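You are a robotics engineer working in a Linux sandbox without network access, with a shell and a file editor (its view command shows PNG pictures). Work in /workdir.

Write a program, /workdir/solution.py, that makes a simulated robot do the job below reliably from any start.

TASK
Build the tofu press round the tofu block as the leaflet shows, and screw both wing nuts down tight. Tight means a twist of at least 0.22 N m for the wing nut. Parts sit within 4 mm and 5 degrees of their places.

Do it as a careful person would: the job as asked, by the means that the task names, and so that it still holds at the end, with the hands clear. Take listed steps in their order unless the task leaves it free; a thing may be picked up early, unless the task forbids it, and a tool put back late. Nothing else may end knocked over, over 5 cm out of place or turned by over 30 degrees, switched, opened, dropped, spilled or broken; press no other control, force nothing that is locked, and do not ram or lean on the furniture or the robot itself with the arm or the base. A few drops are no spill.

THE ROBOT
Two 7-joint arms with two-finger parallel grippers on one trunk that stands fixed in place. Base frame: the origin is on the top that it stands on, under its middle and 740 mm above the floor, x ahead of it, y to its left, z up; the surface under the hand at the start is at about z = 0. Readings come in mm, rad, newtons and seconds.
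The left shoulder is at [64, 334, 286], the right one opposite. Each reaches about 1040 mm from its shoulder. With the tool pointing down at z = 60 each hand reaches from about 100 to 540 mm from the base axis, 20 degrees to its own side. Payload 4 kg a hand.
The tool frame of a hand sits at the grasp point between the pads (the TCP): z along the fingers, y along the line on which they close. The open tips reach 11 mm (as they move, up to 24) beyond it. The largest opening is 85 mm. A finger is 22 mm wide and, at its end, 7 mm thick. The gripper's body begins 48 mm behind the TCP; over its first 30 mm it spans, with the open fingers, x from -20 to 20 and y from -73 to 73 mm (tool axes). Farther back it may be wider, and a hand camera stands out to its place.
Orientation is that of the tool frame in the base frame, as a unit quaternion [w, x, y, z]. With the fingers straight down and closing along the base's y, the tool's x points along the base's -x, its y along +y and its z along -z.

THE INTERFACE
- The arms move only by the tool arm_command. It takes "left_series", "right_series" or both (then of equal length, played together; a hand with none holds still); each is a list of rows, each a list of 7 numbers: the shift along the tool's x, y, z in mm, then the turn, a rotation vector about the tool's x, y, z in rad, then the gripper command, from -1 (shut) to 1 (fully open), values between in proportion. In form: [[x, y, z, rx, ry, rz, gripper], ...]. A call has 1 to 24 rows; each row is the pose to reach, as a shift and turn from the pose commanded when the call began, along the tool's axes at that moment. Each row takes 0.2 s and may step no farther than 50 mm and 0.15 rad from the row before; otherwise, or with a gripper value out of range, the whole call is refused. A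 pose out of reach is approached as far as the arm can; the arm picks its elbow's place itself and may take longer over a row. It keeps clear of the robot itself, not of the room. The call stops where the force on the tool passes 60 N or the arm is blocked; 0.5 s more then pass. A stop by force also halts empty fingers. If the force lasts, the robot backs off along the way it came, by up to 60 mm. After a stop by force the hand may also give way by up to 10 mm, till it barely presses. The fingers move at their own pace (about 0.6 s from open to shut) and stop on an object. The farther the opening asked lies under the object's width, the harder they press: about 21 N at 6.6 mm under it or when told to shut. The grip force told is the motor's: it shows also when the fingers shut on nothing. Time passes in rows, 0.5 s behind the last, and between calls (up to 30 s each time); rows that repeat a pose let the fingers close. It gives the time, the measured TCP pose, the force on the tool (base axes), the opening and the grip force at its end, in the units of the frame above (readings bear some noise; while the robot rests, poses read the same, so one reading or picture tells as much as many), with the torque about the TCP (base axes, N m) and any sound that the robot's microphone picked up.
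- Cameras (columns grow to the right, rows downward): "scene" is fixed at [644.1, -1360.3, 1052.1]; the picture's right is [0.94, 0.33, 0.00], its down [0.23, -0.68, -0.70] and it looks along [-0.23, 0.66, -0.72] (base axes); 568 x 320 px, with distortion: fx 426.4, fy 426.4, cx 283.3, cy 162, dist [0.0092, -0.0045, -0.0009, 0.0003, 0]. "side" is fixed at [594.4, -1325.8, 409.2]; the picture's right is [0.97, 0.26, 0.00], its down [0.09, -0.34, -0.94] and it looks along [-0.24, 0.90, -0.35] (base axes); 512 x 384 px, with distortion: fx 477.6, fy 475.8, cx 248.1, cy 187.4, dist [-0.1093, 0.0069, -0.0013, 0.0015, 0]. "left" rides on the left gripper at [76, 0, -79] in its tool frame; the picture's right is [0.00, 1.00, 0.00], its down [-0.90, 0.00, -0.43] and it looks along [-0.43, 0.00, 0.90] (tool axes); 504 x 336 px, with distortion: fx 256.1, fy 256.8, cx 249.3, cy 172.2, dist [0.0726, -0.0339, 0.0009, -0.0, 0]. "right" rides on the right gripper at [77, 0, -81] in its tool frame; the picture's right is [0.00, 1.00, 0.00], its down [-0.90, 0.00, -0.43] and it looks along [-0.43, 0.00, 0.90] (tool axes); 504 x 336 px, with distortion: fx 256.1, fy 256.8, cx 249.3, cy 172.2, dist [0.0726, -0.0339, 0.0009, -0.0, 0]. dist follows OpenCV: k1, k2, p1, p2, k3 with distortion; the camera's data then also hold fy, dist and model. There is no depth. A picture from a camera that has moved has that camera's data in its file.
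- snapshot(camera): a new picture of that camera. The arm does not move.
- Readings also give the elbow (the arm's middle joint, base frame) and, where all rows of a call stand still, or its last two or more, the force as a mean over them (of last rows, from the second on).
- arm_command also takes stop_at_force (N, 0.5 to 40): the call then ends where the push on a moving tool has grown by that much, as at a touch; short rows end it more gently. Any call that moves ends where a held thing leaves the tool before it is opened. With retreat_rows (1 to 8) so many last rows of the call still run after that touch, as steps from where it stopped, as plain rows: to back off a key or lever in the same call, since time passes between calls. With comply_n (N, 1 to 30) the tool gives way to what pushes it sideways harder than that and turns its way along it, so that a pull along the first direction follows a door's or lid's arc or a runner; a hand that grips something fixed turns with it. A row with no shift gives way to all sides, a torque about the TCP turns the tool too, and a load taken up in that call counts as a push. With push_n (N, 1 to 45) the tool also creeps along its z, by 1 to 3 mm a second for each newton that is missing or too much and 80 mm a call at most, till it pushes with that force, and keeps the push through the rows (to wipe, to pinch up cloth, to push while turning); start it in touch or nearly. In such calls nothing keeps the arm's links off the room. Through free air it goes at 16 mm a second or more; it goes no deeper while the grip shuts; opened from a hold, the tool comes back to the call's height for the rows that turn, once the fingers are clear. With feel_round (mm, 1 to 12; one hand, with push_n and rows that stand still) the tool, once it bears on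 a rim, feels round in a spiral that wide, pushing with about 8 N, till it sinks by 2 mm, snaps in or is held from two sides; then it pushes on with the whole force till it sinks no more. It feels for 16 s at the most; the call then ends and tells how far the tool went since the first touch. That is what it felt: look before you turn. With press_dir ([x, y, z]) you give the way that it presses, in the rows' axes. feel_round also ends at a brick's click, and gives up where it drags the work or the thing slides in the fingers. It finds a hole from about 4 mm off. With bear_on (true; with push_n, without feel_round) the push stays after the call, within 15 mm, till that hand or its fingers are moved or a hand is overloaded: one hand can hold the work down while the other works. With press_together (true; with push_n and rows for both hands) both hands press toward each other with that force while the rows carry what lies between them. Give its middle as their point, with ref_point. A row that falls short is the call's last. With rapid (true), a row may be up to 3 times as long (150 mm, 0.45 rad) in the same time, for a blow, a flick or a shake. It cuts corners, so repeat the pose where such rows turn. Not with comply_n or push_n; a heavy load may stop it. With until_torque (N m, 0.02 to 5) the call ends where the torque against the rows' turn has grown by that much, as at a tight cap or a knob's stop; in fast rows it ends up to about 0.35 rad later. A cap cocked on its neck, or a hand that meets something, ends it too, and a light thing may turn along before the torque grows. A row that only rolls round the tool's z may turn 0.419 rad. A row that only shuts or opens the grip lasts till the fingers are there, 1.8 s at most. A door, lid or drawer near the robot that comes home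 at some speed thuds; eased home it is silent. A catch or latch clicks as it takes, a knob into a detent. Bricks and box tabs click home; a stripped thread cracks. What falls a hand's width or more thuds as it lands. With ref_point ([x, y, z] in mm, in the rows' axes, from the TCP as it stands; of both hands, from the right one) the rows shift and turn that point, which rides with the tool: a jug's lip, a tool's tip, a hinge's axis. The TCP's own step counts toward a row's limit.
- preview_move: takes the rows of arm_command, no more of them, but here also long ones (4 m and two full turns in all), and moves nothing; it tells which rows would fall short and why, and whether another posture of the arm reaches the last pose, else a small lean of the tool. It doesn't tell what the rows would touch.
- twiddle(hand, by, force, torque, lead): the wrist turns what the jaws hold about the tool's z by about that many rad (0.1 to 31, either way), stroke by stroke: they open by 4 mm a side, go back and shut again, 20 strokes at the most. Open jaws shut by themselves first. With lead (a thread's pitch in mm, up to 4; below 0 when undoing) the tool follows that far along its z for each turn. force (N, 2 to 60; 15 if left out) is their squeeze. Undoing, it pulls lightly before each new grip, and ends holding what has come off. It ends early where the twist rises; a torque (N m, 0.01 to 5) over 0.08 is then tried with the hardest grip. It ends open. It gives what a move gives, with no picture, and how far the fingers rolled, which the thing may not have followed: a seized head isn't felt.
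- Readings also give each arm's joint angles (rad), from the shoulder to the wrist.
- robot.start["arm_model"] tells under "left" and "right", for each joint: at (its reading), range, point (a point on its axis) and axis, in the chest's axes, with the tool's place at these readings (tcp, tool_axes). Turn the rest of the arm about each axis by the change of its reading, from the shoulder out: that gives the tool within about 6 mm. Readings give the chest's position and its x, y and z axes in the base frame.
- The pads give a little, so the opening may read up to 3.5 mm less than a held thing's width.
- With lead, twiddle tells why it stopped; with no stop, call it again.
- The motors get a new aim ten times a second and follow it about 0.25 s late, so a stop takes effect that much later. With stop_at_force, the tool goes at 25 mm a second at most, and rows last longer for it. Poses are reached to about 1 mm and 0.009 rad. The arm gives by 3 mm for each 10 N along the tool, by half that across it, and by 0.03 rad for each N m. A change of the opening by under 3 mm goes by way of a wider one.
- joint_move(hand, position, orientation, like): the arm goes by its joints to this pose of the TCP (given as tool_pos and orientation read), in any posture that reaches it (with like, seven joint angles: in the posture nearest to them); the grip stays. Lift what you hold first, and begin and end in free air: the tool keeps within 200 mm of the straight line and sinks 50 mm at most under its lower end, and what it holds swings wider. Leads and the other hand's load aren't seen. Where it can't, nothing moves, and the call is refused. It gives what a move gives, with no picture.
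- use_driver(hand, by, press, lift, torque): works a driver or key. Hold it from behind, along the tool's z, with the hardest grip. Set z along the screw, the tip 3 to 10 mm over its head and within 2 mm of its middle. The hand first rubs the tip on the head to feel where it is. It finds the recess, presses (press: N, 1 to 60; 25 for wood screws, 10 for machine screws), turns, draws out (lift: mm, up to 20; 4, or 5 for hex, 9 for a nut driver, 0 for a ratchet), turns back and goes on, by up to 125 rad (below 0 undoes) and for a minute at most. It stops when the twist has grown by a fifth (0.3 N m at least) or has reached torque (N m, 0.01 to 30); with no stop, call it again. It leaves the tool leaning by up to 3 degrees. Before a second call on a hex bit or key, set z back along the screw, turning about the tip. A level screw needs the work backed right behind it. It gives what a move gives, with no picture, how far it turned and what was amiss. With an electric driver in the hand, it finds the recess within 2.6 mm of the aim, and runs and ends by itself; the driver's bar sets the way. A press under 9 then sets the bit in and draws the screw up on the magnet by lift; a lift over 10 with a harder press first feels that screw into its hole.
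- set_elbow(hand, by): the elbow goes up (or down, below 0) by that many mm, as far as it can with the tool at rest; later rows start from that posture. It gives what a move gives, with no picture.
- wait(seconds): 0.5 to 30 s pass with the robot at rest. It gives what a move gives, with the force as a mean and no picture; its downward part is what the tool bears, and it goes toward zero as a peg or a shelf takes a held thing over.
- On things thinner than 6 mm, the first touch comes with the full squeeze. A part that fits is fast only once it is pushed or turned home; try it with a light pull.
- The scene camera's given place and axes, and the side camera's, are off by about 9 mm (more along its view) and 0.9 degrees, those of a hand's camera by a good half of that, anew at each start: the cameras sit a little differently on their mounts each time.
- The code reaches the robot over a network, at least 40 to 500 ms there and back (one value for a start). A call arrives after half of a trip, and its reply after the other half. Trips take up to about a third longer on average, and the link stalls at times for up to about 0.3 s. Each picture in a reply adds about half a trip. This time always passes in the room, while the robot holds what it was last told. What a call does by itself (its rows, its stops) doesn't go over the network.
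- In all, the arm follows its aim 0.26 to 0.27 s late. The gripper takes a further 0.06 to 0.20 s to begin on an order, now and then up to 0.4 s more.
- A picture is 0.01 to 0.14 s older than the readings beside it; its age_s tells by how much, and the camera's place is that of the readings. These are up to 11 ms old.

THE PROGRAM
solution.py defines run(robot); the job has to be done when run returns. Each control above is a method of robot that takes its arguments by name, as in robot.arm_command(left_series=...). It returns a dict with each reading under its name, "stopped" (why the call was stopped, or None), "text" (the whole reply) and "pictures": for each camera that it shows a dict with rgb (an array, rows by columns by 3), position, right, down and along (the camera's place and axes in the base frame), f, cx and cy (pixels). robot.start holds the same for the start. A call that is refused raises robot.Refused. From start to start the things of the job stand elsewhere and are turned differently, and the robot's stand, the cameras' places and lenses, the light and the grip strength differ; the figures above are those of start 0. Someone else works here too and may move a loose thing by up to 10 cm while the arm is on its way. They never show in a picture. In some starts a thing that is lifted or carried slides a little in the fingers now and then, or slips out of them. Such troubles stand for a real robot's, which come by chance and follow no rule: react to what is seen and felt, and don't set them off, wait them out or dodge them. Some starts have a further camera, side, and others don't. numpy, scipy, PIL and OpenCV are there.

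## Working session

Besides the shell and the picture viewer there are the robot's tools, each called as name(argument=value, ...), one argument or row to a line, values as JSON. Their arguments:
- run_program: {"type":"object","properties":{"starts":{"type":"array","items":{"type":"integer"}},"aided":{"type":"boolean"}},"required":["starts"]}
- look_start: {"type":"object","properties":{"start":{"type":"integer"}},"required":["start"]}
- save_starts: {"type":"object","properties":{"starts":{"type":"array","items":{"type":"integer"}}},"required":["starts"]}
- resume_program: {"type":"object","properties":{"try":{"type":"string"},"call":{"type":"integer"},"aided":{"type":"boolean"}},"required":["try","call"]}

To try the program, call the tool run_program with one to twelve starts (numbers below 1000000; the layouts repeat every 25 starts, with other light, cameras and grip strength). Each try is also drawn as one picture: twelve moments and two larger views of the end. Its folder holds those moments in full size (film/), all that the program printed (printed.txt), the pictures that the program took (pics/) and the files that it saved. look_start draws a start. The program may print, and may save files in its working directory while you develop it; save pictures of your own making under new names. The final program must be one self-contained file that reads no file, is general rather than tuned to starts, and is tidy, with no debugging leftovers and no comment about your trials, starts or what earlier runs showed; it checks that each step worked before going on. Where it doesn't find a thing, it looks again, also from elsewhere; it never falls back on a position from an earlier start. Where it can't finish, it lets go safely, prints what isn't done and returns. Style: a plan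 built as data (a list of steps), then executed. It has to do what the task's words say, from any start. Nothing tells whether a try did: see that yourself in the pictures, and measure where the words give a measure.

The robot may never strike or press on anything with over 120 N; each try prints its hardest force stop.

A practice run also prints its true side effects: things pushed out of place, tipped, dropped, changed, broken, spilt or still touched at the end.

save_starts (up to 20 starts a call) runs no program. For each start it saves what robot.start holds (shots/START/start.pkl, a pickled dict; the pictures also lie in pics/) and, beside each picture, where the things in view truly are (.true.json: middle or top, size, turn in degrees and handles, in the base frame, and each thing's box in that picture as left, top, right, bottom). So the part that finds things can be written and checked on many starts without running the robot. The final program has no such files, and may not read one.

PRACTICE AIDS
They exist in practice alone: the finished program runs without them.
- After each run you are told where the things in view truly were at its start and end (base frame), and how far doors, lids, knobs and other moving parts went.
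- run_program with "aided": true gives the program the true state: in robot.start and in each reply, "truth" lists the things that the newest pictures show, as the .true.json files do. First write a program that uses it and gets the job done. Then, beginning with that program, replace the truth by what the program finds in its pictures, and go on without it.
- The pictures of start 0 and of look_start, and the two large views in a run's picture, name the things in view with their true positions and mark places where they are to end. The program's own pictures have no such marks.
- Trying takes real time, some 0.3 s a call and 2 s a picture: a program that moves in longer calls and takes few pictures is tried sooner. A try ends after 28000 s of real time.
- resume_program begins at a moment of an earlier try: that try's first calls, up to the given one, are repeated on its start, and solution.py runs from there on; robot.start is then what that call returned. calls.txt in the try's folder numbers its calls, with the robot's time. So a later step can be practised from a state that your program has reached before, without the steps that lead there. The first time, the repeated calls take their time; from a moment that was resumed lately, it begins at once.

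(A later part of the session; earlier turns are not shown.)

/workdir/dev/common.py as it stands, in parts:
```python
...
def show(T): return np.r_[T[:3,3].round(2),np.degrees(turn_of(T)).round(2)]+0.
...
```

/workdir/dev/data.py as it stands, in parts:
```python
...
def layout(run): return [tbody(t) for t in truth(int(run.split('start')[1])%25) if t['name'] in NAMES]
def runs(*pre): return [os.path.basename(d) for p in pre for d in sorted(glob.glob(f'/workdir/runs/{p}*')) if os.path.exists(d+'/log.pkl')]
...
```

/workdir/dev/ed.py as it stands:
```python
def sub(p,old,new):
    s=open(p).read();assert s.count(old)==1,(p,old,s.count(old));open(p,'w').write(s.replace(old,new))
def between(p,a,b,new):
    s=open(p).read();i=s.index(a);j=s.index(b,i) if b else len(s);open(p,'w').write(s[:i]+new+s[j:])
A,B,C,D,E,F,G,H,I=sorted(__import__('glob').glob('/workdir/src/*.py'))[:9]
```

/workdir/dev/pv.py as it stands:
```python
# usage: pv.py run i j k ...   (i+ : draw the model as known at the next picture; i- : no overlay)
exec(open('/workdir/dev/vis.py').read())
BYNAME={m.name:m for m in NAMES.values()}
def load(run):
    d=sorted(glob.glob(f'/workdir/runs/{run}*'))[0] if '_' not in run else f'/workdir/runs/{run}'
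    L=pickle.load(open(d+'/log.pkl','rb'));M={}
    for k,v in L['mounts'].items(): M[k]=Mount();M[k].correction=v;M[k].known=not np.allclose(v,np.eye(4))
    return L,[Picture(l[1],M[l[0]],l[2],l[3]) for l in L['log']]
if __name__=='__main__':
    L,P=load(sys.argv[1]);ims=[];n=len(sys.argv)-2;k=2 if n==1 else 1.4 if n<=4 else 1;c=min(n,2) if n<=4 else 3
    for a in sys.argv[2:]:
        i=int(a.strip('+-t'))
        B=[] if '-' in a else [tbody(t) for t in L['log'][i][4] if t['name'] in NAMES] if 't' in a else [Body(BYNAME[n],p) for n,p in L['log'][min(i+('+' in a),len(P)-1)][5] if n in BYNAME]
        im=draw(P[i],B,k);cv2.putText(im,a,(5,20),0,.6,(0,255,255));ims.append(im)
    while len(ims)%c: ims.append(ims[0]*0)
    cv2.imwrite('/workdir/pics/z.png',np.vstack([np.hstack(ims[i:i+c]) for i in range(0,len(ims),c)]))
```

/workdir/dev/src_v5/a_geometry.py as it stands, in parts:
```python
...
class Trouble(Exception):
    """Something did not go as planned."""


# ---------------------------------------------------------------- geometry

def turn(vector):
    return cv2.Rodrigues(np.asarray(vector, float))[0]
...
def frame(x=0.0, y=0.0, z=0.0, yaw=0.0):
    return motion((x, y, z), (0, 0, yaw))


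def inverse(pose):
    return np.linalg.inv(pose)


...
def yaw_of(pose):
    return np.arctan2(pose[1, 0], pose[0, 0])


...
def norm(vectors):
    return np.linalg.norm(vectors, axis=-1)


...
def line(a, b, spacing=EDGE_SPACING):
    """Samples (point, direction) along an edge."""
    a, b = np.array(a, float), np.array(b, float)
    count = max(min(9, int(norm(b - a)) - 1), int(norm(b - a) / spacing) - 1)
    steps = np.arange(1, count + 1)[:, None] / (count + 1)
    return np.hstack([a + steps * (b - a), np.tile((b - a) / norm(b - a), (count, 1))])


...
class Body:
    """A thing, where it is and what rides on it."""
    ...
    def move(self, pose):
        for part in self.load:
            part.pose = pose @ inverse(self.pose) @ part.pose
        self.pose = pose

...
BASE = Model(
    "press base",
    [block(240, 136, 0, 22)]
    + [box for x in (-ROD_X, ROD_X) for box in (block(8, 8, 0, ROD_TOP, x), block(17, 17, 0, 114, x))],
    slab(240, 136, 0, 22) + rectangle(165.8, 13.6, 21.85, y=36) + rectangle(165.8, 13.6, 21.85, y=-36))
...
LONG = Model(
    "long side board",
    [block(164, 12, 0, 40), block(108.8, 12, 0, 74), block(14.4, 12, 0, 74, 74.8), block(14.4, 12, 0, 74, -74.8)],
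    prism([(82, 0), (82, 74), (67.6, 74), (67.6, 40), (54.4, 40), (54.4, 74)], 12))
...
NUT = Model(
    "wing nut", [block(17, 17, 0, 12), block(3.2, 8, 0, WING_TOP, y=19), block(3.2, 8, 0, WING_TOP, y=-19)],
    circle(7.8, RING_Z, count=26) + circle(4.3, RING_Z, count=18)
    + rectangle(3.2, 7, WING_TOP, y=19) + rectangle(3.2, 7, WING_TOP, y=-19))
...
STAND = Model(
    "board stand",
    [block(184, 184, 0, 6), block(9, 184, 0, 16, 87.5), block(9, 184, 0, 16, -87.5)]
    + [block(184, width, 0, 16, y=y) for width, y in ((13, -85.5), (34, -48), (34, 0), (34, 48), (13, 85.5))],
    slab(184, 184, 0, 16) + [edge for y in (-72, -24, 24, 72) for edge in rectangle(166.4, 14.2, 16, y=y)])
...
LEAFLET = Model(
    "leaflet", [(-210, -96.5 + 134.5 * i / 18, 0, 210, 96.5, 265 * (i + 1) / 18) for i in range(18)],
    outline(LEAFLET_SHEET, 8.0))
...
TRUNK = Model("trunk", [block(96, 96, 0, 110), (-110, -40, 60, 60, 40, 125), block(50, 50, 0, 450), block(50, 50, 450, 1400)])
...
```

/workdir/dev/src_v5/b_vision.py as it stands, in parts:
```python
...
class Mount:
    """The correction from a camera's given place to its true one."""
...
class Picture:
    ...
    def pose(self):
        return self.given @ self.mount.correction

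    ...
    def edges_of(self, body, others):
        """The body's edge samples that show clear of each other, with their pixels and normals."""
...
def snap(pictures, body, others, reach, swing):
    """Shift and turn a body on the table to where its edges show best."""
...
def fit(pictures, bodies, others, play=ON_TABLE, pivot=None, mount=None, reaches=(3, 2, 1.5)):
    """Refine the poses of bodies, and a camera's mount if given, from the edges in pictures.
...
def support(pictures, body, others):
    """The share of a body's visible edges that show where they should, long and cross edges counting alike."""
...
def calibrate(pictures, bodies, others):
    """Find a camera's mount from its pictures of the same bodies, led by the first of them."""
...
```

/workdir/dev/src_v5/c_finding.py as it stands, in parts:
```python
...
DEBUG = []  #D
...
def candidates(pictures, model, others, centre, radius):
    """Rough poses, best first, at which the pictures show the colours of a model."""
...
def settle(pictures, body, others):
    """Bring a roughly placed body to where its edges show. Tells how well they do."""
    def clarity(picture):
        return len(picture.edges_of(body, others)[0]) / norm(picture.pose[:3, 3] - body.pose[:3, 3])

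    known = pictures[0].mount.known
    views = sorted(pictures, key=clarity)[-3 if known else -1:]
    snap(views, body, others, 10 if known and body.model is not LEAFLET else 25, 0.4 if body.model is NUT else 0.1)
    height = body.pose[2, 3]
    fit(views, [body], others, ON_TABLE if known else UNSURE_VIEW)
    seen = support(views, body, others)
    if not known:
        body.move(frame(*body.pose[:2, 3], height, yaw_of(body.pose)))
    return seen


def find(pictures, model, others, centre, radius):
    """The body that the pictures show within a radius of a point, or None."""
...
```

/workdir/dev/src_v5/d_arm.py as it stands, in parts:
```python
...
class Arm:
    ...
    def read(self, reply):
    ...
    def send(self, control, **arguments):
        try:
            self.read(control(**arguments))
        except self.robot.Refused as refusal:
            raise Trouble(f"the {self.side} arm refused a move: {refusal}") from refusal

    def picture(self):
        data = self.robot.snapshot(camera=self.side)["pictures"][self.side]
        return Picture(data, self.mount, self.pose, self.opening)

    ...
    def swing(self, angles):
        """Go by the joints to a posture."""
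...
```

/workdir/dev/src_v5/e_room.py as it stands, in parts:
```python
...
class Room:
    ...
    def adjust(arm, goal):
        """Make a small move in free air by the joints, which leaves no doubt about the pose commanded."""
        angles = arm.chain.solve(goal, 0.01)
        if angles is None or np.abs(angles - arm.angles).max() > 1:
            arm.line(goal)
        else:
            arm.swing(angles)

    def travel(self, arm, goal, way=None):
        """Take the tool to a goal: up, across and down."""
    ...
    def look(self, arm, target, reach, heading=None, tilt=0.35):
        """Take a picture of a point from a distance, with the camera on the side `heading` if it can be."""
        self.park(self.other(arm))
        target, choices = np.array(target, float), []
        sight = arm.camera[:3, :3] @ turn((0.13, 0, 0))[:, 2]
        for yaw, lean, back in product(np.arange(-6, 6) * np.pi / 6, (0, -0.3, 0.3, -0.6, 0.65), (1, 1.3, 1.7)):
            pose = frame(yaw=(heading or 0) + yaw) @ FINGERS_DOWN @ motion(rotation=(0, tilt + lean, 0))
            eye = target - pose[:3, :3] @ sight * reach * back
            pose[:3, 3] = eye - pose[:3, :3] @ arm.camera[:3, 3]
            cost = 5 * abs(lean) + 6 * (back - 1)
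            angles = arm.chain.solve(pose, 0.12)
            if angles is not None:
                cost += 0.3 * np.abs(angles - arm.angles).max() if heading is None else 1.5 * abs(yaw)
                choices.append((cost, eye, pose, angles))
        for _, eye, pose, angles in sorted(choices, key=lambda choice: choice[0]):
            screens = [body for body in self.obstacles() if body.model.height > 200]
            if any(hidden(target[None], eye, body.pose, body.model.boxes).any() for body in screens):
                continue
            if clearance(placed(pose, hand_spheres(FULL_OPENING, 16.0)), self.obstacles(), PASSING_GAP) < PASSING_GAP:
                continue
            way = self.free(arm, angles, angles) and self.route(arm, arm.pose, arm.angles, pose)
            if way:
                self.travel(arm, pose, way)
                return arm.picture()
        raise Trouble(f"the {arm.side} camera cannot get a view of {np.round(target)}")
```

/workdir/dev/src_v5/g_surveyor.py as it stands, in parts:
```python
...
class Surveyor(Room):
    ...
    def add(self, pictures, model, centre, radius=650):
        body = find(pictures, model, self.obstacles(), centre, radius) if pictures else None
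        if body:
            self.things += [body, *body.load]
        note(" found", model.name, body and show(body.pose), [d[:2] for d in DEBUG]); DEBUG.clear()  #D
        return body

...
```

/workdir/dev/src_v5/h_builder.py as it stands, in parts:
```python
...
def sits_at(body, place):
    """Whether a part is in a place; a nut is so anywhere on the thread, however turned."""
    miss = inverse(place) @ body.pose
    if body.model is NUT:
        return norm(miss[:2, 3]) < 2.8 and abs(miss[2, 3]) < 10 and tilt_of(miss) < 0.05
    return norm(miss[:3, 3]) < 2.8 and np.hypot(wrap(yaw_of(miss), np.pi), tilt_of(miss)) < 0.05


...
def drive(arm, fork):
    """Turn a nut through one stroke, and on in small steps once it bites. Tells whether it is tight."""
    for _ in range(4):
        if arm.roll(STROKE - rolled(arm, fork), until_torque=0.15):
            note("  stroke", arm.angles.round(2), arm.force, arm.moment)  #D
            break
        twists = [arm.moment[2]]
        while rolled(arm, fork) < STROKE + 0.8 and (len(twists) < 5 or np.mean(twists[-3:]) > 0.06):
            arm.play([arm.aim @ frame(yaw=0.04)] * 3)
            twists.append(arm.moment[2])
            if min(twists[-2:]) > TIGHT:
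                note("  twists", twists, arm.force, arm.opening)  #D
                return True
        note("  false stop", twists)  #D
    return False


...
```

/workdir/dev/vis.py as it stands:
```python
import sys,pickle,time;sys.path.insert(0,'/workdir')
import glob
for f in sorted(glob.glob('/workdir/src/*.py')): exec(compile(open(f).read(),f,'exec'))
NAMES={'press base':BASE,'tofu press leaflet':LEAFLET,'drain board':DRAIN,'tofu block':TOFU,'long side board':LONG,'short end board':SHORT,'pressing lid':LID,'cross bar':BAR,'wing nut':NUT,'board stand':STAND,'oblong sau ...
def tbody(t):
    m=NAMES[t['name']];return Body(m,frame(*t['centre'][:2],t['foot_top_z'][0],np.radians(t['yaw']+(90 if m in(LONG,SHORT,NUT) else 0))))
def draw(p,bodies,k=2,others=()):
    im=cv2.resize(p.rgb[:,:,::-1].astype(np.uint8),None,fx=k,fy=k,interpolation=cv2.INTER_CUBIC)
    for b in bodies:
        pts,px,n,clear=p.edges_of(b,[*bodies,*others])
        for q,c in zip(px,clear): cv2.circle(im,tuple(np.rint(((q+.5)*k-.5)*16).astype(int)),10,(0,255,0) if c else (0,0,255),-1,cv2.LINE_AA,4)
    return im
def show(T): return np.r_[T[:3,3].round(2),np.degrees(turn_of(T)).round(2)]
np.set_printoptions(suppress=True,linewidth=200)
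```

```bash
cd /workdir && grep -n "TROUBLE" runs/027_*/notes.txt | cut -c1-400; cat dev/inject.py; cat dev/common.py dev/logged.py
```

```text
runs/027_start402/notes.txt:64:148 p33 TROUBLE the long side board does not sit in its place
runs/027_start402/notes.txt:96:232 p53 TROUBLE the short end board has been moved
runs/027_start403/notes.txt:55:124 p28 TROUBLE the long side board slipped out of the fingers
runs/027_start403/notes.txt:88:210 p49 TROUBLE the short end board slipped out of the fingers
runs/027_start410/notes.txt:87:213 p46 TROUBLE the pressing lid slipped out of the fingers
runs/027_start412/notes.txt:142:417 p78 TROUBLE the left arm refused a move: it found no way there; nothing moved
runs/027_start421/notes.txt:55:123 p28 TROUBLE the long side board slipped out of the fingers
runs/027_start421/notes.txt:152:432 p79 TROUBLE the wing nut slipped out of the fingers
runs/027_start423/notes.txt:90:233 p50 TROUBLE the pressing lid has been moved
runs/027_start424/notes.txt:32:64 p16 TROUBLE the tofu block slipped out of the fingers
# practice only: let go of some parts on the way (random), or lay them over on the table, then let the program recover
_travel=Room.travel;PICK={}
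def _tr(self,arm,goal,way=None):
    if not PICK:
        rng=PICK['rng']=np.random.default_rng(int(self.robot.start['pictures']['right']['rgb'].sum()))
        for m,how in CHOOSE(rng): PICK[m]=how
        note('NOTE inject',[(m.name,h) for m,h in PICK.items() if m!='rng'])
    if arm.held and arm.held.model in PICK:
        body=arm.held;how=PICK.pop(body.model);rng=PICK['rng']
        if how=='drop':
            top,post=self.route(arm,arm.pose,arm.angles,goal);u=rng.random();step=np.array([0,0,15.])
            if u<.2: arm.line(between(arm.aim,top,5*u))
            elif u>.8: _travel(self,arm,goal);step*=0
            else:
                arm.line(top);q0=arm.angles;self.swing(arm,q0+(u-.2)/.6*(post[0]-q0));step=(goal[:3,3]-self.origin[:3,3])*(1,1,0);step*=rng.uniform(3,15)/norm(step)
            arm.held=None;arm.width=min(85,arm.opening+8);arm.play([frame(*step*i)@arm.aim for i in(1,2,3)])
        else:
            rest=motion(rotation=(0,1.3,0) if body.model is NUT else (.5 if body.model in(LONG,SHORT) else 1.1,0,0))
            def places():
                for s in sorted(self.spots,key=lambda s:norm(s-body.pose[:3,3])):
                    if clearance(np.array([(*s,60 if body.model is NUT else 120)]),self.obstacles(body),5)>=5:
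                        for y,r in product(rng.permutation(8),(rest,inverse(rest))): yield tool_for(arm,frame(*s,y*.8)@raised(r,3-apply(r,body.model.corners)[:,2].min()))
            g=next((g for g,_ in zip(places(),range(600)) if hand_gap(self,arm,body,HOLDS[body.model][0],g,HOVER)>6 and self.route(arm,arm.pose,arm.angles,g)),None)
            if g is None: note('NOTE no place to lay');return _travel(self,arm,goal,way)
            _travel(self,arm,g);arm.held=None;arm.fingers(60);arm.line(arm.aim@frame(z=-60),8)
        body.lost=True;raise Trouble(f'INJECTED {how} {body.model.name} {body.pose[:3,3].round()}')
    _travel(self,arm,goal,way)
Room.travel=_tr
_rec=Builder.recover
def _re(self,body):
    r=_rec(self,body);T=[t for l in LOG[-3:] for t in l[4] or [] if t['name']==body.model.name]
    if T: t=min(T,key=lambda t:norm(body.middle()-t['centre']));note('NOTE truth off',round(norm(body.middle()-t['centre']),1),'tilt',t['tilt'],'z',t['foot_top_z'])
    return r
Builder.recover=_re
def CHOOSE(rng):
    M=[DRAIN,TOFU,LONG,SHORT,LID,BAR]
    return [(M[rng.integers(6)],'drop'),(NUT,'drop'),(M[rng.integers(2,4)],'lay' if rng.random()<.5 else 'drop')]
import pickle,time,traceback
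np.set_printoptions(suppress=True,linewidth=200)
NAMES={'press base':BASE,'tofu press leaflet':LEAFLET,'drain board':DRAIN,'tofu block':TOFU,'long side board':LONG,'short end board':SHORT,'pressing lid':LID,'cross bar':BAR,'wing nut':NUT,'board stand':STAND,'oblong saucer':SAUCER}
def tbody(t):
    m=NAMES[t['name']];return Body(m,frame(*t['centre'][:2],t['foot_top_z'][0],np.radians(t['yaw']+(90 if m in(LONG,SHORT,NUT) else 0))))
def show(T): return np.r_[T[:3,3].round(2),np.degrees(turn_of(T)).round(2)]+0.
NOTES=[];CALLS=[0];LOG=[]
def note(*a): NOTES.append(f'{CALLS[0]} p{len(LOG)-1} '+' '.join(map(str,a)))
class Spy:
    def __init__(s,r): s.r=r;s.start=r.start;s.Refused=r.Refused
    def __getattr__(s,n):
        def f(**k):
            CALLS[0]+=1;s.last=getattr(s.r,n)(**k);return s.last
        return f
_run=run;_init=Builder.__init__;ROOM=[]
def _keep(self,robot): _init(self,robot);ROOM.append(self)
Builder.__init__=_keep
def _pic(self):
    r=self.robot.snapshot(camera=self.side);d=r['pictures'][self.side]
    LOG.append((self.side,d,self.pose,self.opening,r.get('truth'),[(b.model.name,b.pose) for b in ROOM[0].things],self.held and (self.held.model.name,ROOM[0].first_grip)));return Picture(d,self.mount,self.pose,self.opening)
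Arm.picture=_pic
def run(robot):
    t0=time.process_time()
    try: _run(Spy(robot))
    except Exception: note('CRASH',traceback.format_exc())
    finally:
        note('cpu',round(time.process_time()-t0))
        pickle.dump(dict(log=LOG,start=robot.start,mounts={a.side:a.mount.correction for a in ROOM[0].arms}),open('log.pkl','wb'));open('notes.txt','w').write('\n'.join(NOTES)+'\n')
```

```bash
cd /workdir && sed -n 135,150p runs/027_start412/notes.txt | cut -c1-200; sed -n 410,422p runs/027_start412/calls.txt | cut -c1-420; head -14 runs/027_start412/notes.txt | cut -c1-250;  head -14 runs/027_start422/notes.txt | cut -c1-250; cat dev/data.py
```

```text
389 p71  set [-0.47 -0.4   2.57] 0.98
389 p71 put the second wing nut on its rod
402 p75  mount left [-2.13 -0.59  5.09 -0.81 -0.27  0.34] [ 331.36 -303.26    0.      0.      0.    -45.43] 0.7891014630361118
406 p76   recognise wing nut [ 0.17  0.4   0.    0.    0.   -0.17] [(0.93, 0.96)]
406 p76  grasp left 7.1 15 18
411 p77  near [-0.1  -0.06  0.36] 0.96
413 p77  shut 17.8 [-0.8  0.   1. ]
417 p78 TROUBLE the left arm refused a move: it found no way there; nothing moved
423 p80  slip [ 0.1  -0.05 -0.07  0.02  0.    0.02] 0.95 0.95 17.8
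426 p80   peck [-0.85  0.52 -0.17  0.01  0.2  -0.07] [ 0.  -0.1  0. ] the force 
429 p80 put the second wing nut on its rod
436 p81   recognise wing nut [-0.44  0.32  0.    0.    0.    0.25] [(0.91, 0.96)]
436 p81  grasp right 9.0 37 18
440 p82  near [ 0.05 -0.43  0.65] 0.89
442 p82  shut 15.7 [0.1 0.1 0.4]
450 p85  slip [0. 0. 0. 0. 0. 0.] 0.42 0.58 15.7
410 1011.7 s arm_command
411 1012.1 s snapshot
412 1015.4 s arm_command
413 1016.9 s arm_command
414 1017.3 s snapshot
415 1019.6 s arm_command
416 1021.7 s arm_command
417 1023.3 s joint_move
418 1028.4 s arm_command
419 1029.5 s arm_command
420 1029.9 s snapshot
421 1031.2 s arm_command
422 1031.5 s snapshot
0 p-1 find the parts
13 p3  found press base [ 332.97 -298.      0.      0.      0.    135.3 ] [(0.84, 0.99)]
13 p3  found board stand [ 542.08 -448.1     0.      0.      0.    -44.43] [(0.76, 0.52), (0.76, 0.36), (0.76, 0.82), (0.76, 0.35)]
13 p3  found leaflet None [(0.88, 0.49), (0.69, 0.29), (0.68, 0.16)]
25 p7  found press base [ 339.62 -297.74    0.      0.      0.    135.39] [(0.53, 0.87), (0.42, 0.57)]
25 p7  found board stand None [(0.31, 0.37), (0.31, 0.38), (0.31, 0.36), (0.31, 0.35), (0.3, 0.64), (0.3, 0.51), (0.3, 0.83), (0.3, 0.59)]
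37 p11  found press base [ 337.96 -308.02    0.      0.      0.    135.24] [(0.83, 0.95)]
37 p11  found board stand [ 535.93 -438.32    0.      0.      0.    -44.39] [(0.67, 0.54), (0.67, 0.45), (0.67, 0.84), (0.67, 0.37)]
37 p11  found leaflet [ 538.28 -114.49    0.      0.      0.    -40.5 ] [(1.04, 0.86), (0.76, 0.54)]
37 p11  wall 680.0
37 p11  wall 412.3895978443391
37 p11  wall 716.9694321750193
45 p15  mount right [ 1.95 -0.01  3.67 -0.38  0.19  0.35] [ 332.59 -304.18    0.      0.      0.    -45.03] 0.9760120294155483
45 p15  found cross bar [ 195.39 -183.89    0.      0.      0.     49.63] [(0.92, 0.99), (0.66, 0.46)]
0 p-1 find the parts
13 p3  found press base [ 399.77 -163.22    0.      0.      0.    134.96] [(0.86, 0.98), (0.61, 0.98)]
13 p3  found board stand [ 526.78 -373.4     0.      0.      0.    -47.63] [(0.79, 0.56), (0.79, 0.39), (0.79, 0.85), (0.79, 0.38)]
13 p3  found leaflet None [(0.9, 0.5), (0.71, 0.44)]
25 p7  found press base [ 396.64 -167.42    0.      0.      0.    134.83] [(0.85, 0.99), (0.61, 0.75)]
25 p7  found board stand None [(0.4, 0.4), (0.4, 0.49), (0.4, 0.32), (0.4, 0.44), (0.35, 0.66), (0.35, 0.36), (0.35, 0.94), (0.35, 0.55), (0.34, 0.29), (0.34, 0.38), (0.34, 0.26), (0.34, 0.38)]
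37 p11  found press base [ 403.01 -160.24    0.      0.      0.    135.29] [(0.72, 0.99)]
37 p11  found board stand [ 528.17 -375.9     0.      0.      0.    -47.52] [(0.75, 0.56), (0.75, 0.36), (0.75, 0.87), (0.75, 0.34), (0.56, 0.41), (0.56, 0.46), (0.56, 0.31), (0.56, 0.51)]
37 p11  found leaflet [621.96  26.27   0.     0.     0.   -44.8 ] [(0.58, 0.94), (0.52, 0.21), (0.51, 0.21)]
37 p11  wall 700.0
37 p11  wall 406.1049344358169
37 p11  wall 664.0064610711888
45 p15  mount right [-3.9   4.94 -7.06  0.34  0.23  0.24] [ 402.35 -162.7     0.      0.      0.    -45.01] 0.9739375423466216
45 p15  found cross bar [ 209.43 -116.16    0.      0.      0.    133.23] [(0.86, 0.94), (0.68, 0.54), (0.61, 0.56)]
exec(open('/workdir/dev/pv.py').read().split("if __name__")[0])
sys.path.insert(0,'/workdir/dev');from lay import truth
import os
def layout(run): return [tbody(t) for t in truth(int(run.split('start')[1])%25) if t['name'] in NAMES]
def runs(*pre): return [os.path.basename(d) for p in pre for d in sorted(glob.glob(f'/workdir/runs/{p}*')) if os.path.exists(d+'/log.pkl')]
exec(open('/workdir/dev/state.py').read())
```

```bash
cd /workdir && cat dev/pv.py | head -40; cat > dev/t13.py <<'EOF'
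# first-round calibration from the first panorama only, then leaflet
exec(open('/workdir/dev/data.py').read())
def one(r):
    L,P=load(r);P=P[:4];final=P[0].mount.correction.copy();m=Mount()
    for p in P: p.mount=m;p.__dict__.pop('unblocked',None)
    mid=np.mean([L['start'][s+'_tool_pos'] for s in('left','right')],0)
    th=[];fx=[Body(TRUNK,frame())]
    for mod in (BASE,STAND):
        b=find(P,mod,th+fx,mid,650)
        if not b: return r,'no',mod.name
        th+=[b,*b.load]
    base,stand=th[:2]
    calibrate(P,[base,stand],th+fx);DEBUG.clear()
    T=layout(r);tb=[b for b in T if b.model is BASE][0];tl=[b for b in T if b.model is LEAFLET][0]
    b=find(P,LEAFLET,th+fx,mid,650)
    return r,show(inverse(final)@m.correction),round(support(P,base,th),2),round(support(P,stand,th),2),bool(b),[d[:2] for d in DEBUG][:2],show(inverse(inverse(tb.pose)@tl.pose)@inverse(base.pose@frame(yaw=np.pi*(abs(yaw_of(inverse(base.pose)@tb.pose))>2)))@DEBUG[0][2])[[0,1,5]]
from multiprocessing import Pool;cv2.setNumThreads(1)
for r in Pool(2).imap(one,runs(*sys.argv[1:])): print(*r)
EOF
OMP_NUM_THREADS=1 python3 dev/t13.py 027 023
```

```text
# usage: pv.py run i j k ...   (i+ : draw the model as known at the next picture; i- : no overlay)
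exec(open('/workdir/dev/vis.py').read())
BYNAME={m.name:m for m in NAMES.values()}
def load(run):
    d=sorted(glob.glob(f'/workdir/runs/{run}*'))[0] if '_' not in run else f'/workdir/runs/{run}'
    L=pickle.load(open(d+'/log.pkl','rb'));M={}
    for k,v in L['mounts'].items(): M[k]=Mount();M[k].correction=v;M[k].known=not np.allclose(v,np.eye(4))
    return L,[Picture(l[1],M[l[0]],l[2],l[3]) for l in L['log']]
if __name__=='__main__':
    L,P=load(sys.argv[1]);ims=[];n=len(sys.argv)-2;k=2 if n==1 else 1.4 if n<=4 else 1;c=min(n,2) if n<=4 else 3
    for a in sys.argv[2:]:
        i=int(a.strip('+-t'))
        B=[] if '-' in a else [tbody(t) for t in L['log'][i][4] if t['name'] in NAMES] if 't' in a else [Body(BYNAME[n],p) for n,p in L['log'][min(i+('+' in a),len(P)-1)][5] if n in BYNAME]
        im=draw(P[i],B,k);cv2.putText(im,a,(5,20),0,.6,(0,255,255));ims.append(im)
    while len(ims)%c: ims.append(ims[0]*0)
    cv2.imwrite('/workdir/pics/z.png',np.vstack([np.hstack(ims[i:i+c]) for i in range(0,len(ims),c)]))
027_start402 [ 0.1   1.48 -0.65  0.15 -0.18  0.57] 0.97 0.86 True [(0.91, 0.84), (0.64, 0.18)] [0.06 1.51 0.52]
027_start403 [ 0.41  0.53 -0.21  0.05  0.01 -0.19] 0.96 0.86 True [(0.7, 0.91), (0.68, 0.3)] [-4.57  3.07 -0.51]
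027_start408 [ 0.82  0.56 -0.1   0.06 -0.05 -0.17] 0.97 0.85 True [(0.96, 0.98), (0.82, 0.98)] [ 0.61  4.91 -0.05]
027_start409 [ 2.04  0.75 -0.48  0.07 -0.33  0.27] 0.99 0.87 True [(0.96, 0.85)] [ 1.24  3.23 -0.04]
027_start410 [ 1.45  0.2  -0.    0.02 -0.28  0.38] 0.98 0.86 True [(1.23, 0.87)] [-0.23  3.5  -0.23]
027_start412 [ 0.7   0.2  -0.28 -0.    0.   -0.29] 0.98 0.82 False [(0.88, 0.49), (0.68, 0.16)] [-1.11  4.81  2.34]
027_start413 [-0.24  0.23 -0.09  0.02  0.09 -0.2 ] 0.97 0.82 True [(1.12, 0.73), (0.8, 0.29)] [-0.6   1.82 -0.42]
027_start417 [ 1.47 -0.26 -0.43 -0.04 -0.26  0.32] 0.99 0.86 True [(0.73, 0.85), (0.71, 0.36)] [0.89 4.37 0.11]
027_start421 [ 0.6   0.82 -0.37  0.08 -0.08  0.03] 0.96 0.87 True [(0.84, 1.0), (0.61, 0.23)] [1.71 4.16 0.4 ]
027_start422 [ 0.39  0.22 -0.04  0.04  0.05 -0.26] 0.97 0.81 False [(0.9, 0.5), (0.71, 0.44)] [-1.53  0.88 -1.72]
027_start423 [-0.29  0.75 -0.37  0.08  0.11 -0.23] 0.98 0.83 True [(1.31, 0.91)] [0.08 3.04 0.39]
027_start424 [ 0.83  1.32 -0.3   0.14 -0.11  0.04] 0.98 0.89 True [(0.96, 0.98), (0.81, 0.98)] [ 0.37  4.57 -0.26]
023_start200 [-0.47  1.68 -0.46  0.17  0.1  -0.14] 0.97 0.81 True [(1.19, 0.91)] [ 0.47  2.77 -0.48]
023_start201 [ 1.12  0.54 -0.34  0.05 -0.22  0.28] 0.98 0.85 True [(0.92, 0.75), (0.75, 0.62)] [-0.33  4.23 -0.19]
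023_start202 [-0.49  0.45 -0.48  0.04  0.25 -0.58] 0.93 0.85 True [(0.99, 0.84)] [-0.14  1.42  0.56]
023_start203 [-0.25  0.28 -0.19  0.02  0.12 -0.32] 0.98 0.87 True [(0.86, 0.9), (0.82, 0.89)] [ 0.53  2.99 -0.33]
023_start204 [ 0.66  0.62 -0.65  0.05 -0.12  0.19] 0.95 0.89 True [(1.19, 0.87)] [-0.16  1.72 -0.4 ]
023_start205 [-0.18  0.6  -0.27  0.06  0.09 -0.2 ] 0.95 0.83 True [(1.39, 0.67)] [-0.72  2.31 -0.07]
023_start207 [-0.39  0.71 -0.21  0.07  0.13 -0.26] 0.96 0.82 True [(0.91, 0.95), (0.86, 0.95)] [-0.4   3.59 -0.55]
023_start208 [ 0.74  1.24 -0.09  0.14 -0.16  0.25] 0.93 0.86 True [(0.97, 0.94), (0.71, 0.25)] [0.29 4.46 0.02]
023_start209 [-0.08  1.46 -0.42  0.14  0.05 -0.16] 0.99 0.86 True [(1.14, 0.75)] [ 0.28  3.59 -0.13]
023_start210 [-0.26  1.15 -0.4   0.12  0.12 -0.28] 0.99 0.77 True [(1.41, 0.75)] [ 0.11  3.2  -0.26]
023_start211 [ 1.62 -0.07 -0.16 -0.02 -0.35  0.53] 0.99 0.86 True [(1.42, 0.9)] [ 0.04  3.29 -0.25]
023_start212 [ 0.42  1.43 -0.57  0.15  0.16 -0.72] 0.97 0.86 True [(1.06, 0.81)] [ 0.1   1.9  -0.35]
```

```bash
cd /workdir && cat > dev/t14.py <<'EOF'
exec(open('/workdir/dev/data.py').read())
ims=[]
for r in ('027_start412','027_start422'):
    L,P=load(r);P=P[:4];final=P[0].mount.correction.copy();m=Mount()
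    for p in P: p.mount=m;p.__dict__.pop('unblocked',None)
    mid=np.mean([L['start'][s+'_tool_pos'] for s in('left','right')],0)
    th=[];fx=[Body(TRUNK,frame())]
    for mod in (BASE,STAND):
        b=find(P,mod,th+fx,mid,650);th+=[b,*b.load]
    base,stand=th[:2]
    calibrate(P,[base,stand],th+fx);DEBUG.clear();o=th+fx
    T=layout(r);tb=[b for b in T if b.model is BASE][0];tl=[b for b in T if b.model is LEAFLET][0]
    true=base.pose@frame(yaw=np.pi*(abs(yaw_of(inverse(base.pose)@tb.pose))>2))@inverse(tb.pose)@tl.pose
    sc,pose=next(candidates(P,LEAFLET,o,mid,650));b=Body(LEAFLET,pose);e=lambda:(show(inverse(true)@b.pose)[[0,1,5]],round(support(P,b,o),2))
    print(r,e(),[len(p.edges_of(b,o)[0]) for p in P])
    for k in range(3):
        snap(P,b,o,25,.1);print(' snap',e());fit(P,[b],o);print(' fit',e())
    ims.append(np.hstack([draw(p,[b],1,o) for p in P if len(p.edges_of(b,o)[0])][:3]+[np.zeros((336,504,3),np.uint8)]*3)[:,:1512])
    b.pose=true@frame(0,3);fit(P,[b],o);print(' true',e())
    b.pose=pose;fit(P,[b],o,reaches=(5,4,3,2,1.5));print(' nosnap',e())
cv2.imwrite('pics/z.png',np.vstack(ims))
EOF
OMP_NUM_THREADS=1 python3 dev/t14.py
```

```text
027_start412 (array([-10.1 ,  -2.69,   9.7 ]), np.float64(0.08)) [66, 55, 14, 51]
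 snap (array([-1.08,  3.92,  3.97]), np.float64(0.43))
 fit (array([-1.11,  4.81,  2.34]), np.float64(0.49))
 snap (array([-1.  ,  2.31, -0.53]), np.float64(0.82))
 fit (array([-1.35,  2.98, -0.44]), np.float64(0.84))
 snap (array([-1.35,  2.98, -0.44]), np.float64(0.84))
 fit (array([-1.34,  2.98, -0.44]), np.float64(0.84))
 true (array([-1.35,  2.98, -0.44]), np.float64(0.84))
 nosnap (array([-1.01,  5.19,  2.76]), np.float64(0.38))
027_start422 (array([-4.55, -3.2 , -9.22]), np.float64(0.13)) [43, 54, 0, 48]
 snap (array([-3.75,  1.73, -3.49]), np.float64(0.51))
 fit (array([-1.53,  0.88, -1.72]), np.float64(0.5))
 snap (array([0.97, 0.81, 0.19]), np.float64(0.27))
 fit (array([-0.45,  3.15, -0.13]), np.float64(0.97))
 snap (array([-0.45,  3.15, -0.13]), np.float64(0.97))
 fit (array([-0.44,  3.17, -0.12]), np.float64(0.97))
 true (array([-0.45,  3.16, -0.12]), np.float64(0.97))
 nosnap (array([-1.73,  0.89, -1.73]), np.float64(0.54))
```

View /workdir/pics/z.png

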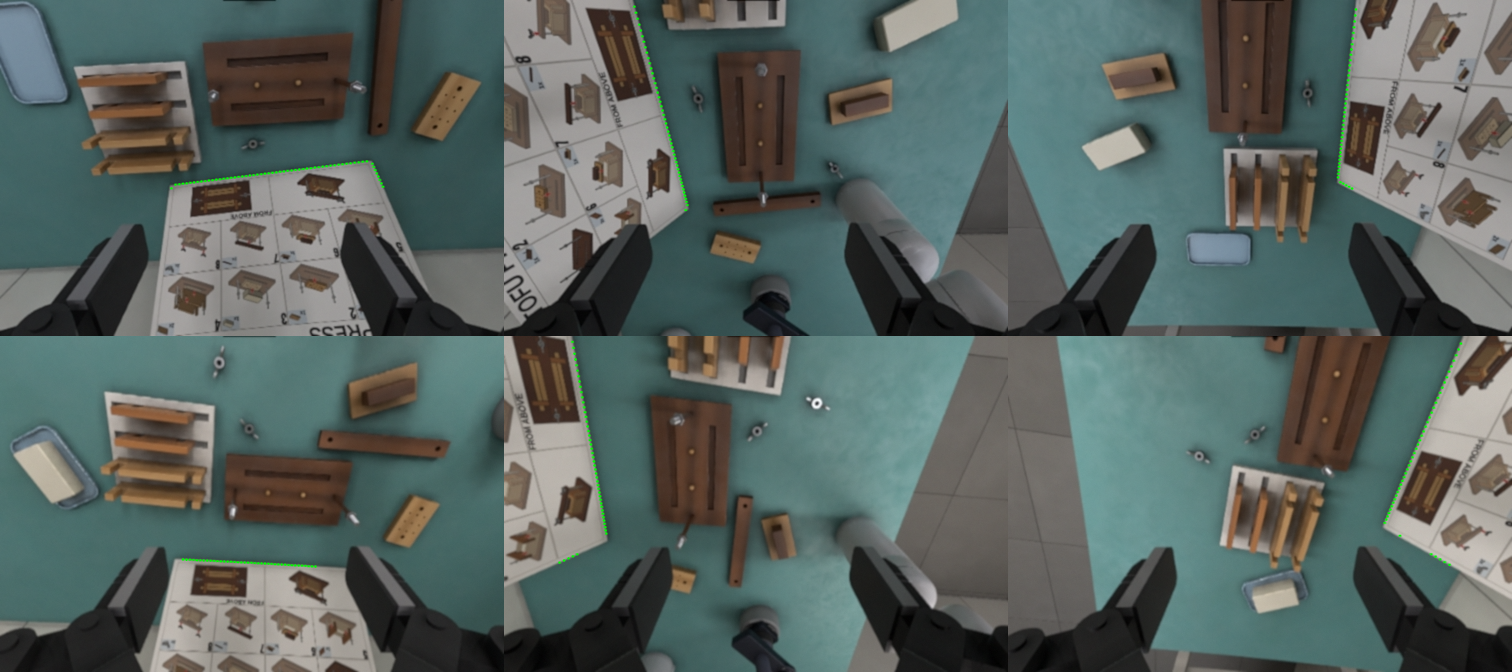

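```bash
cd /workdir && cat > /tmp/e.py <<'EOF'
import sys;sys.path.insert(0,'/workdir/dev')
from ed import *
sub(C,'''    snap(views, body, others, 10 if known and body.model is not LEAFLET else 25, 0.4 if body.model is NUT else 0.1)
''','''    for reach in (25, 15) if body.model is LEAFLET else (10 if known else 25,):
        snap(views, body, others, reach, 0.4 if body.model is NUT else 0.1)
''')
sub(A,'''    """Something did not go as planned."""
''','''    """Something did not go as planned."""


class Refusal(Trouble):
    """The robot would not make a move."""
''')
sub(D,'raise Trouble(f"the {self.side} arm refused','raise Refusal(f"the {self.side} arm refused')
sub(E,'''        if angles is None or np.abs(angles - arm.angles).max() > 1:
            arm.line(goal)
        else:
            arm.swing(angles)
''','''        if angles is not None and np.abs(angles - arm.angles).max() < 1:
            with suppress(Refusal):
                arm.swing(angles)
                return
        arm.line(goal)
''')
sub(E,'''                    arm.line(top)
                    for angles in (*middle, end):
                        self.swing(arm, angles)
                    self.parked.add(arm)
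                    return
''','''                    with suppress(Refusal):
                        arm.line(top)
                        for angles in (*middle, end):
                            self.swing(arm, angles)
                        self.parked.add(arm)
                        return
                    break
''')
sub(E,'''                self.travel(arm, pose, way)
                return arm.picture()
''','''                with suppress(Refusal):
                    self.travel(arm, pose, way)
                    return arm.picture()
''')
sub(H,'len(twists) < 5','len(twists) < 9')
sub(H,'''    return norm(miss[:3, 3]) < 2.8 and np.hypot''','''    slack = 2.0 if body.model is LONG else 2.8
    return norm(miss[:3, 3]) < slack and np.hypot''')
EOF
python3 /tmp/e.py; OMP_NUM_THREADS=1 python3 dev/t13.py 027 023 022| cut -c1-13,50-; cat dev/t11.py; cat dev/state.py
```

```text
027_start402 ] 0.97 0.86 True [(0.91, 0.85), (0.64, 0.16)] [0.06 1.51 0.53]
027_start403 ] 0.96 0.86 True [(0.7, 0.93), (0.68, 0.93)] [ 2.69  3.01 -0.51]
027_start408 ] 0.97 0.85 True [(0.96, 0.98), (0.82, 0.98)] [ 0.63  4.92 -0.06]
027_start409 ] 0.99 0.87 True [(0.96, 0.85)] [ 1.25  3.23 -0.04]
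027_start410 ] 0.98 0.86 True [(1.23, 0.87)] [-0.23  3.5  -0.23]
027_start412 ] 0.98 0.82 True [(0.88, 0.84), (0.68, 0.18)] [-1.33  2.98 -0.44]
027_start413 ] 0.97 0.82 True [(1.12, 0.73), (0.8, 0.81)] [-0.6   1.82 -0.42]
027_start417 ] 0.99 0.86 True [(0.73, 0.85), (0.71, 0.85)] [0.9  4.37 0.11]
027_start421 ] 0.96 0.87 True [(0.84, 1.0), (0.61, 0.43)] [1.7  4.16 0.4 ]
027_start422 ] 0.97 0.81 True [(0.9, 0.97), (0.71, 0.97)] [-0.44  3.17 -0.12]
027_start423 ] 0.98 0.83 True [(1.31, 0.91)] [0.08 3.04 0.39]
027_start424 ] 0.98 0.89 True [(0.96, 0.98), (0.81, 0.98)] [ 0.37  4.57 -0.26]
023_start200 ] 0.97 0.81 True [(1.19, 0.91)] [ 0.47  2.77 -0.48]
023_start201 ] 0.98 0.85 True [(0.92, 0.75), (0.75, 0.75)] [-0.33  4.23 -0.19]
023_start202 ] 0.93 0.85 True [(0.99, 0.84)] [-0.14  1.42  0.56]
023_start203 ] 0.98 0.87 True [(0.86, 0.89), (0.82, 0.89)] [ 0.9   3.21 -0.48]
023_start204 ] 0.95 0.89 True [(1.19, 0.87)] [-0.16  1.72 -0.4 ]
023_start205 ] 0.95 0.83 True [(1.39, 0.67)] [-0.72  2.31 -0.07]
023_start207 ] 0.96 0.82 True [(0.91, 0.96), (0.86, 0.96)] [-0.39  3.59 -0.55]
023_start208 ] 0.93 0.86 True [(0.97, 0.94), (0.71, 0.22)] [0.28 4.45 0.02]
023_start209 ] 0.99 0.86 True [(1.14, 0.75)] [ 0.28  3.59 -0.13]
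023_start210 ] 0.99 0.77 True [(1.41, 0.75)] [ 0.11  3.21 -0.26]
023_start211 ] 0.99 0.86 True [(1.42, 0.9)] [ 0.04  3.29 -0.25]
023_start212 ] 0.97 0.86 True [(1.06, 0.8)] [ 0.1   1.9  -0.35]
022_start100 ] 0.99 0.83 True [(1.22, 0.85), (0.86, 0.29)] [ 0.45  3.04 -0.45]
022_start114 ] 0.98 0.86 True [(0.94, 0.9), (0.75, 0.38)] [ 0.76  4.36 -0.5 ]
022_start119 ] 0.96 0.86 True [(1.37, 0.74)] [-1.07  2.1   0.53]
022_start15 [ 0.97 0.85 True [(0.95, 0.82)] [ 1.18  2.85 -0.12]
022_start18 [ 0.99 0.83 True [(1.02, 0.96)] [ 1.95  4.25 -0.34]
022_start6 [ 0.99 0.83 True [(1.08, 0.84)] [-0.16  2.04  0.08]
# stats of last peck/pushed and set per part kind
import sys,glob,re,numpy as np
from collections import defaultdict
np.set_printoptions(suppress=True,linewidth=200,precision=2)
S=defaultdict(list);V=lambda l,k=0:[float(x) for x in re.findall(r'\[(.*?)\]',l)[k].split()]
for d in [d for p in sys.argv[1:] for d in sorted(glob.glob(f'/workdir/runs/{p}*/notes.txt'))]:
    last=None
    for l in open(d):
        w=l.split()
        if re.match(r'\d+ p-?\d+ [a-z]',l): kind=next((k for k in('screw','tofu on','drain','long','short','lid','bar','nut') if k in l),None);last=None
        if len(w)>2 and w[2] in('peck','pushed'): last=V(l)[:3]
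        if len(w)>3 and w[2]=='set' and '[' in l and (last or kind=='screw'): S[kind].append((last or [0,0,0])+V(l)+[float(w[-1])]);last=None
for k,v in S.items():
    v=np.array(v);print(k,len(v),'(hand x y z | seen x y yaw support)')
    for n,q in(('min',0),('5',5),('50',50),('95',95),('max',100)): print('  ',n,np.percentile(v,q,0))
def rebuild(room,run,pic):
    """room state as known at picture `pic` of a run"""
    L=pickle.load(open(f'/workdir/runs/{run}/log.pkl','rb'));BY={m.name:m for m in NAMES.values()};l=L['log'][pic]
    for a in room.arms: a.mount.correction=L['mounts'][a.side];a.mount.known=not np.allclose(a.mount.correction,np.eye(4))
    room.things=[Body(BY[n],p) for n,p in l[5]]
    room.base,room.stand=([b for b in room.things if b.model is m][0] for m in(BASE,STAND))
    room.base.load=[b for b in room.things if b.pose[2,3]>12 and apart(b.pose,room.base.pose)<105]
    room.stand.load=[b for b in room.things if b.model in(LONG,SHORT) and b.pose[2,3]<8]
    E=[float(x.split()[-1]) for x in open(f'/workdir/runs/{run}/notes.txt') if ' wall ' in x][-3:] or [680,400,700]
    B=[p for l_ in L['log'][min(8,pic):] for n,p in l_[5] if n==BASE.name][0]
    if abs(yaw_of(inverse(B)@room.base.pose))>2: B=B@frame(yaw=np.pi)
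    room.walls=[Body(WALL,B@frame(*frame(yaw=y)[:3,1]*e,y)) for y,e in zip((-np.pi/2,0,np.pi/2),E)]
    room.spots=apply(B,[(x,y,0) for x in np.arange(-E[2]+100,E[0]-99,40) for y in np.arange(-340,E[1]-99,40)])
    return L
def offline(run,pic):
    class R: pass
    o=R();o.start=pickle.load(open(f'/workdir/runs/{run}/log.pkl','rb'))['start'];room=Builder(o);L=rebuild(room,run,pic);l=L['log'][pic]
    for a in room.arms:
        if a.side==l[0]: a.pose=a.aim=l[2];a.opening=l[3];a.angles=a.chain.solve(a.pose,-.1);arm=a
        else:
            out=room.homes[a][:2,3]-a.chain.shoulder[:2];a.angles=np.array([0,*PARKED,0.]);a.angles[0]=a.chain.senses[0]*np.arctan2(out[1],out[0]);a.pose=a.aim=a.chain.forward(a.angles)[2];room.parked.add(a)
    return room,arm
def gaps(room,arm,q):
    s=arm.spheres(q);o=room.other(arm);b=o.spheres(o.angles,45.)
    G={f'{x.model.name}':round(clearance(s,[x],99)) for x in sorted(room.obstacles(arm.held),key=lambda x:-clearance(s,[x],99))};G['other']=round((cdist(s[:,:3],b[:,:3])-s[:,3:]-b[:,3]).min())-19
    return {k:v for k,v in G.items() if v<16}
```

```bash
cd /workdir && python3 dev/t11.py 022 023 027; sed -n 52,100p runs/027_start402/notes.txt | cut -c1-200
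```

```text
drain 30 (hand x y z | seen x y yaw support)
   min [-0.82 -0.88 -0.01 -0.61 -0.67 -0.26  0.98]
   5 [-0.68 -0.48  0.01 -0.53 -0.63 -0.2   0.99]
   50 [ 0.03 -0.05  0.49 -0.01 -0.05  0.01  1.  ]
   95 [0.59 0.62 1.18 0.61 0.69 0.25 1.  ]
   max [1.11 0.83 1.45 0.71 0.72 0.47 1.  ]
tofu on 29 (hand x y z | seen x y yaw support)
   min [-1.12 -0.95 -1.42 -2.26 -1.55 -0.35  0.86]
   5 [-0.73 -0.85 -0.6  -1.27 -1.31 -0.27  0.89]
   50 [-0.08  0.05  0.65 -0.12  0.02 -0.03  0.95]
   95 [0.81 0.62 1.98 0.9  0.71 0.17 1.  ]
   max [1.01 0.66 2.76 0.92 0.88 0.66 1.  ]
long 59 (hand x y z | seen x y yaw support)
   min [-0.78 -0.71 -1.   -0.56 -0.54 -0.22  0.79]
   5 [-0.42 -0.46 -0.34  0.08 -0.4  -0.16  0.88]
   50 [0.64 0.31 0.31 0.62 0.06 0.   0.95]
   95 [1.26 0.7  1.51 0.84 0.48 0.14 0.99]
   max [1.65 0.98 1.65 3.07 0.55 0.26 1.  ]
short 55 (hand x y z | seen x y yaw support)
   min [-1.27 -1.44 -0.33 -1.1  -1.08 -0.53  0.91]
   5 [-0.73 -0.58 -0.14 -0.84 -0.64 -0.45  0.94]
   50 [ 0.01  0.07  0.51 -0.08  0.07 -0.09  0.98]
   95 [0.65 0.86 2.16 0.52 0.83 0.26 1.  ]
   max [1.   0.98 4.84 0.68 0.97 0.35 1.  ]
lid 54 (hand x y z | seen x y yaw support)
   min [-1.04 -1.45 -0.38 -1.53 -1.2  -0.47  0.78]
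   5 [-0.82 -0.6  -0.2  -0.57 -0.72 -0.31  0.84]
   50 [-0.16 -0.04  0.12  0.13 -0.02 -0.02  0.93]
   95 [0.89 0.78 1.76 0.9  0.77 0.35 0.99]
   max [1.62 1.03 3.91 1.06 0.94 0.62 0.99]
nut 54 (hand x y z | seen x y yaw support)
   min [-1.36 -1.74 -0.9  -1.15 -1.47 -5.78  0.8 ]
   5 [-0.96 -0.93 -0.44 -0.93 -0.86 -1.72  0.85]
   50 [-0.1  -0.14  0.11 -0.07 -0.15 -0.08  0.95]
   95 [0.58 0.69 1.17 0.83 0.58 1.09 1.  ]
   max [1.26 1.06 1.9  1.05 0.71 1.87 1.  ]
screw 52 (hand x y z | seen x y yaw support)
   min [ 0.    0.    0.   -1.22 -1.06 -0.07  0.86]
   5 [ 0.    0.    0.   -0.99 -0.89  0.89  0.9 ]
   50 [ 0.    0.    0.   -0.21 -0.08  2.17  0.96]
   95 [0.   0.   0.   0.25 0.48 3.98 1.  ]
   max [0.   0.   0.   0.46 1.02 4.76 1.  ]
120 p27  near [ 0.54 -0.03 -0.07] 0.92
122 p27  shut 12.1 [ 0.4 -1.   0.3]
131 p30  slip [-1.48 -0.29 -1.21 -0.03  1.14 -0.2 ] 0.77 0.95 12.1
131 p30   follow press base [ 0.89 -0.75  0.05] 0.85
133 p30   in [ 1.93  0.18  1.75 -0.03 -0.56  0.04] [-0.1 -1.4  2.5] 
134 p30   pushed [ 1.65  0.46  1.56 -0.11 -0.64  0.04] [-1.8 -1.9  4.3] 
140 p31   follow press base [-0.29  0.49  0.  ] 0.89
140 p31  set [ 3.07 -0.33  0.08] 0.79
144 p32   follow press base [-0.79 -0.06  0.02] 0.93
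144 p32  set [ 3.13 -0.5   0.03] 0.81
148 p33   follow press base [-0.3   0.41 -0.06] 0.91
148 p33  set [ 3.07 -0.43  0.09] 0.78
148 p33 TROUBLE the long side board does not sit in its place
149 p33 stand the near long board in its groove
156 p36   follow press base [ 0.27 -0.03  0.02] 0.71
156 p36 NOTE fallen long side board [ 334.27 -103.33   17.81] 2 1.67 0.87
162 p39 NOTE fallen long side board [ 334.9  -103.21   17.85] 2 1.75 0.94
164 p40   recognise long side board False []
164 p40  grasp right 2.9 0 12
169 p41  near [-0.27  0.12 -0.01] 0.74
171 p41  shut 12.1 [-0.4 -0.5  0.1]
180 p44  slip [-0.02  0.74  0.19  0.01  0.   -0.18] 0.67 0.82 12.1
180 p44   follow press base [-0.64  0.26  0.08] 0.8
182 p44   in [ 1.42 -0.23 -0.03 -0.07 -0.19  0.  ] [-0.3 -1.3 -0.2] 
183 p44   pushed [ 1.08 -0.17 -1.   -0.23 -0.03  0.  ] [-1.1 -1.4  5. ] 
189 p45   follow press base [0.57 0.64 0.03] 0.86
189 p45  set [-0.56 -0.44  0.05] 0.99
189 p45 slot the first short board over them
193 p46   follow board stand [ 0.04  0.39 -0.02] 0.94
193 p46   recognise short end board False []
193 p46  grasp right 4.3 15 12
198 p47  near [-0.49  0.02 -0.12] 0.93
200 p47  shut 12.2 [ 0.4  0.  -0.2]
209 p50  slip [ 0.06  0.02  0.11 -0.03  0.26 -0.1 ] 0.99 0.99 12.2
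209 p50   follow press base [ 0.43 -0.41 -0.23] 0.91
213 p50   peck [-0.11 -0.46 31.92 -0.26 -0.12  0.09] [ 0.2  0.2 -1.3]  the force
217 p50   peck [ 0.43 -0.36 -0.01 -0.26 -0.01  0.09] [-0.6 -0.1  1.4] : the forc
223 p51   follow press base [ 0.23 -0.08  0.06] 0.88
223 p51  set [-0.18 -0.46 -0.04] 1.0
223 p51 slot the second short board over them
227 p52   follow board stand [ 0.69 -0.51 -0.01] 0.97
227 p52   recognise short end board False []
227 p52  grasp right 4.4 37 12
232 p53  near [-0.08  0.11 -0.26] 0.33
232 p53 TROUBLE the short end board has been moved
233 p53 slot the second short board over them
237 p54   follow board stand [-0.69  0.33  0.06] 0.99
237 p54   recognise short end board False []
237 p54  grasp right 4.4 37 12
```

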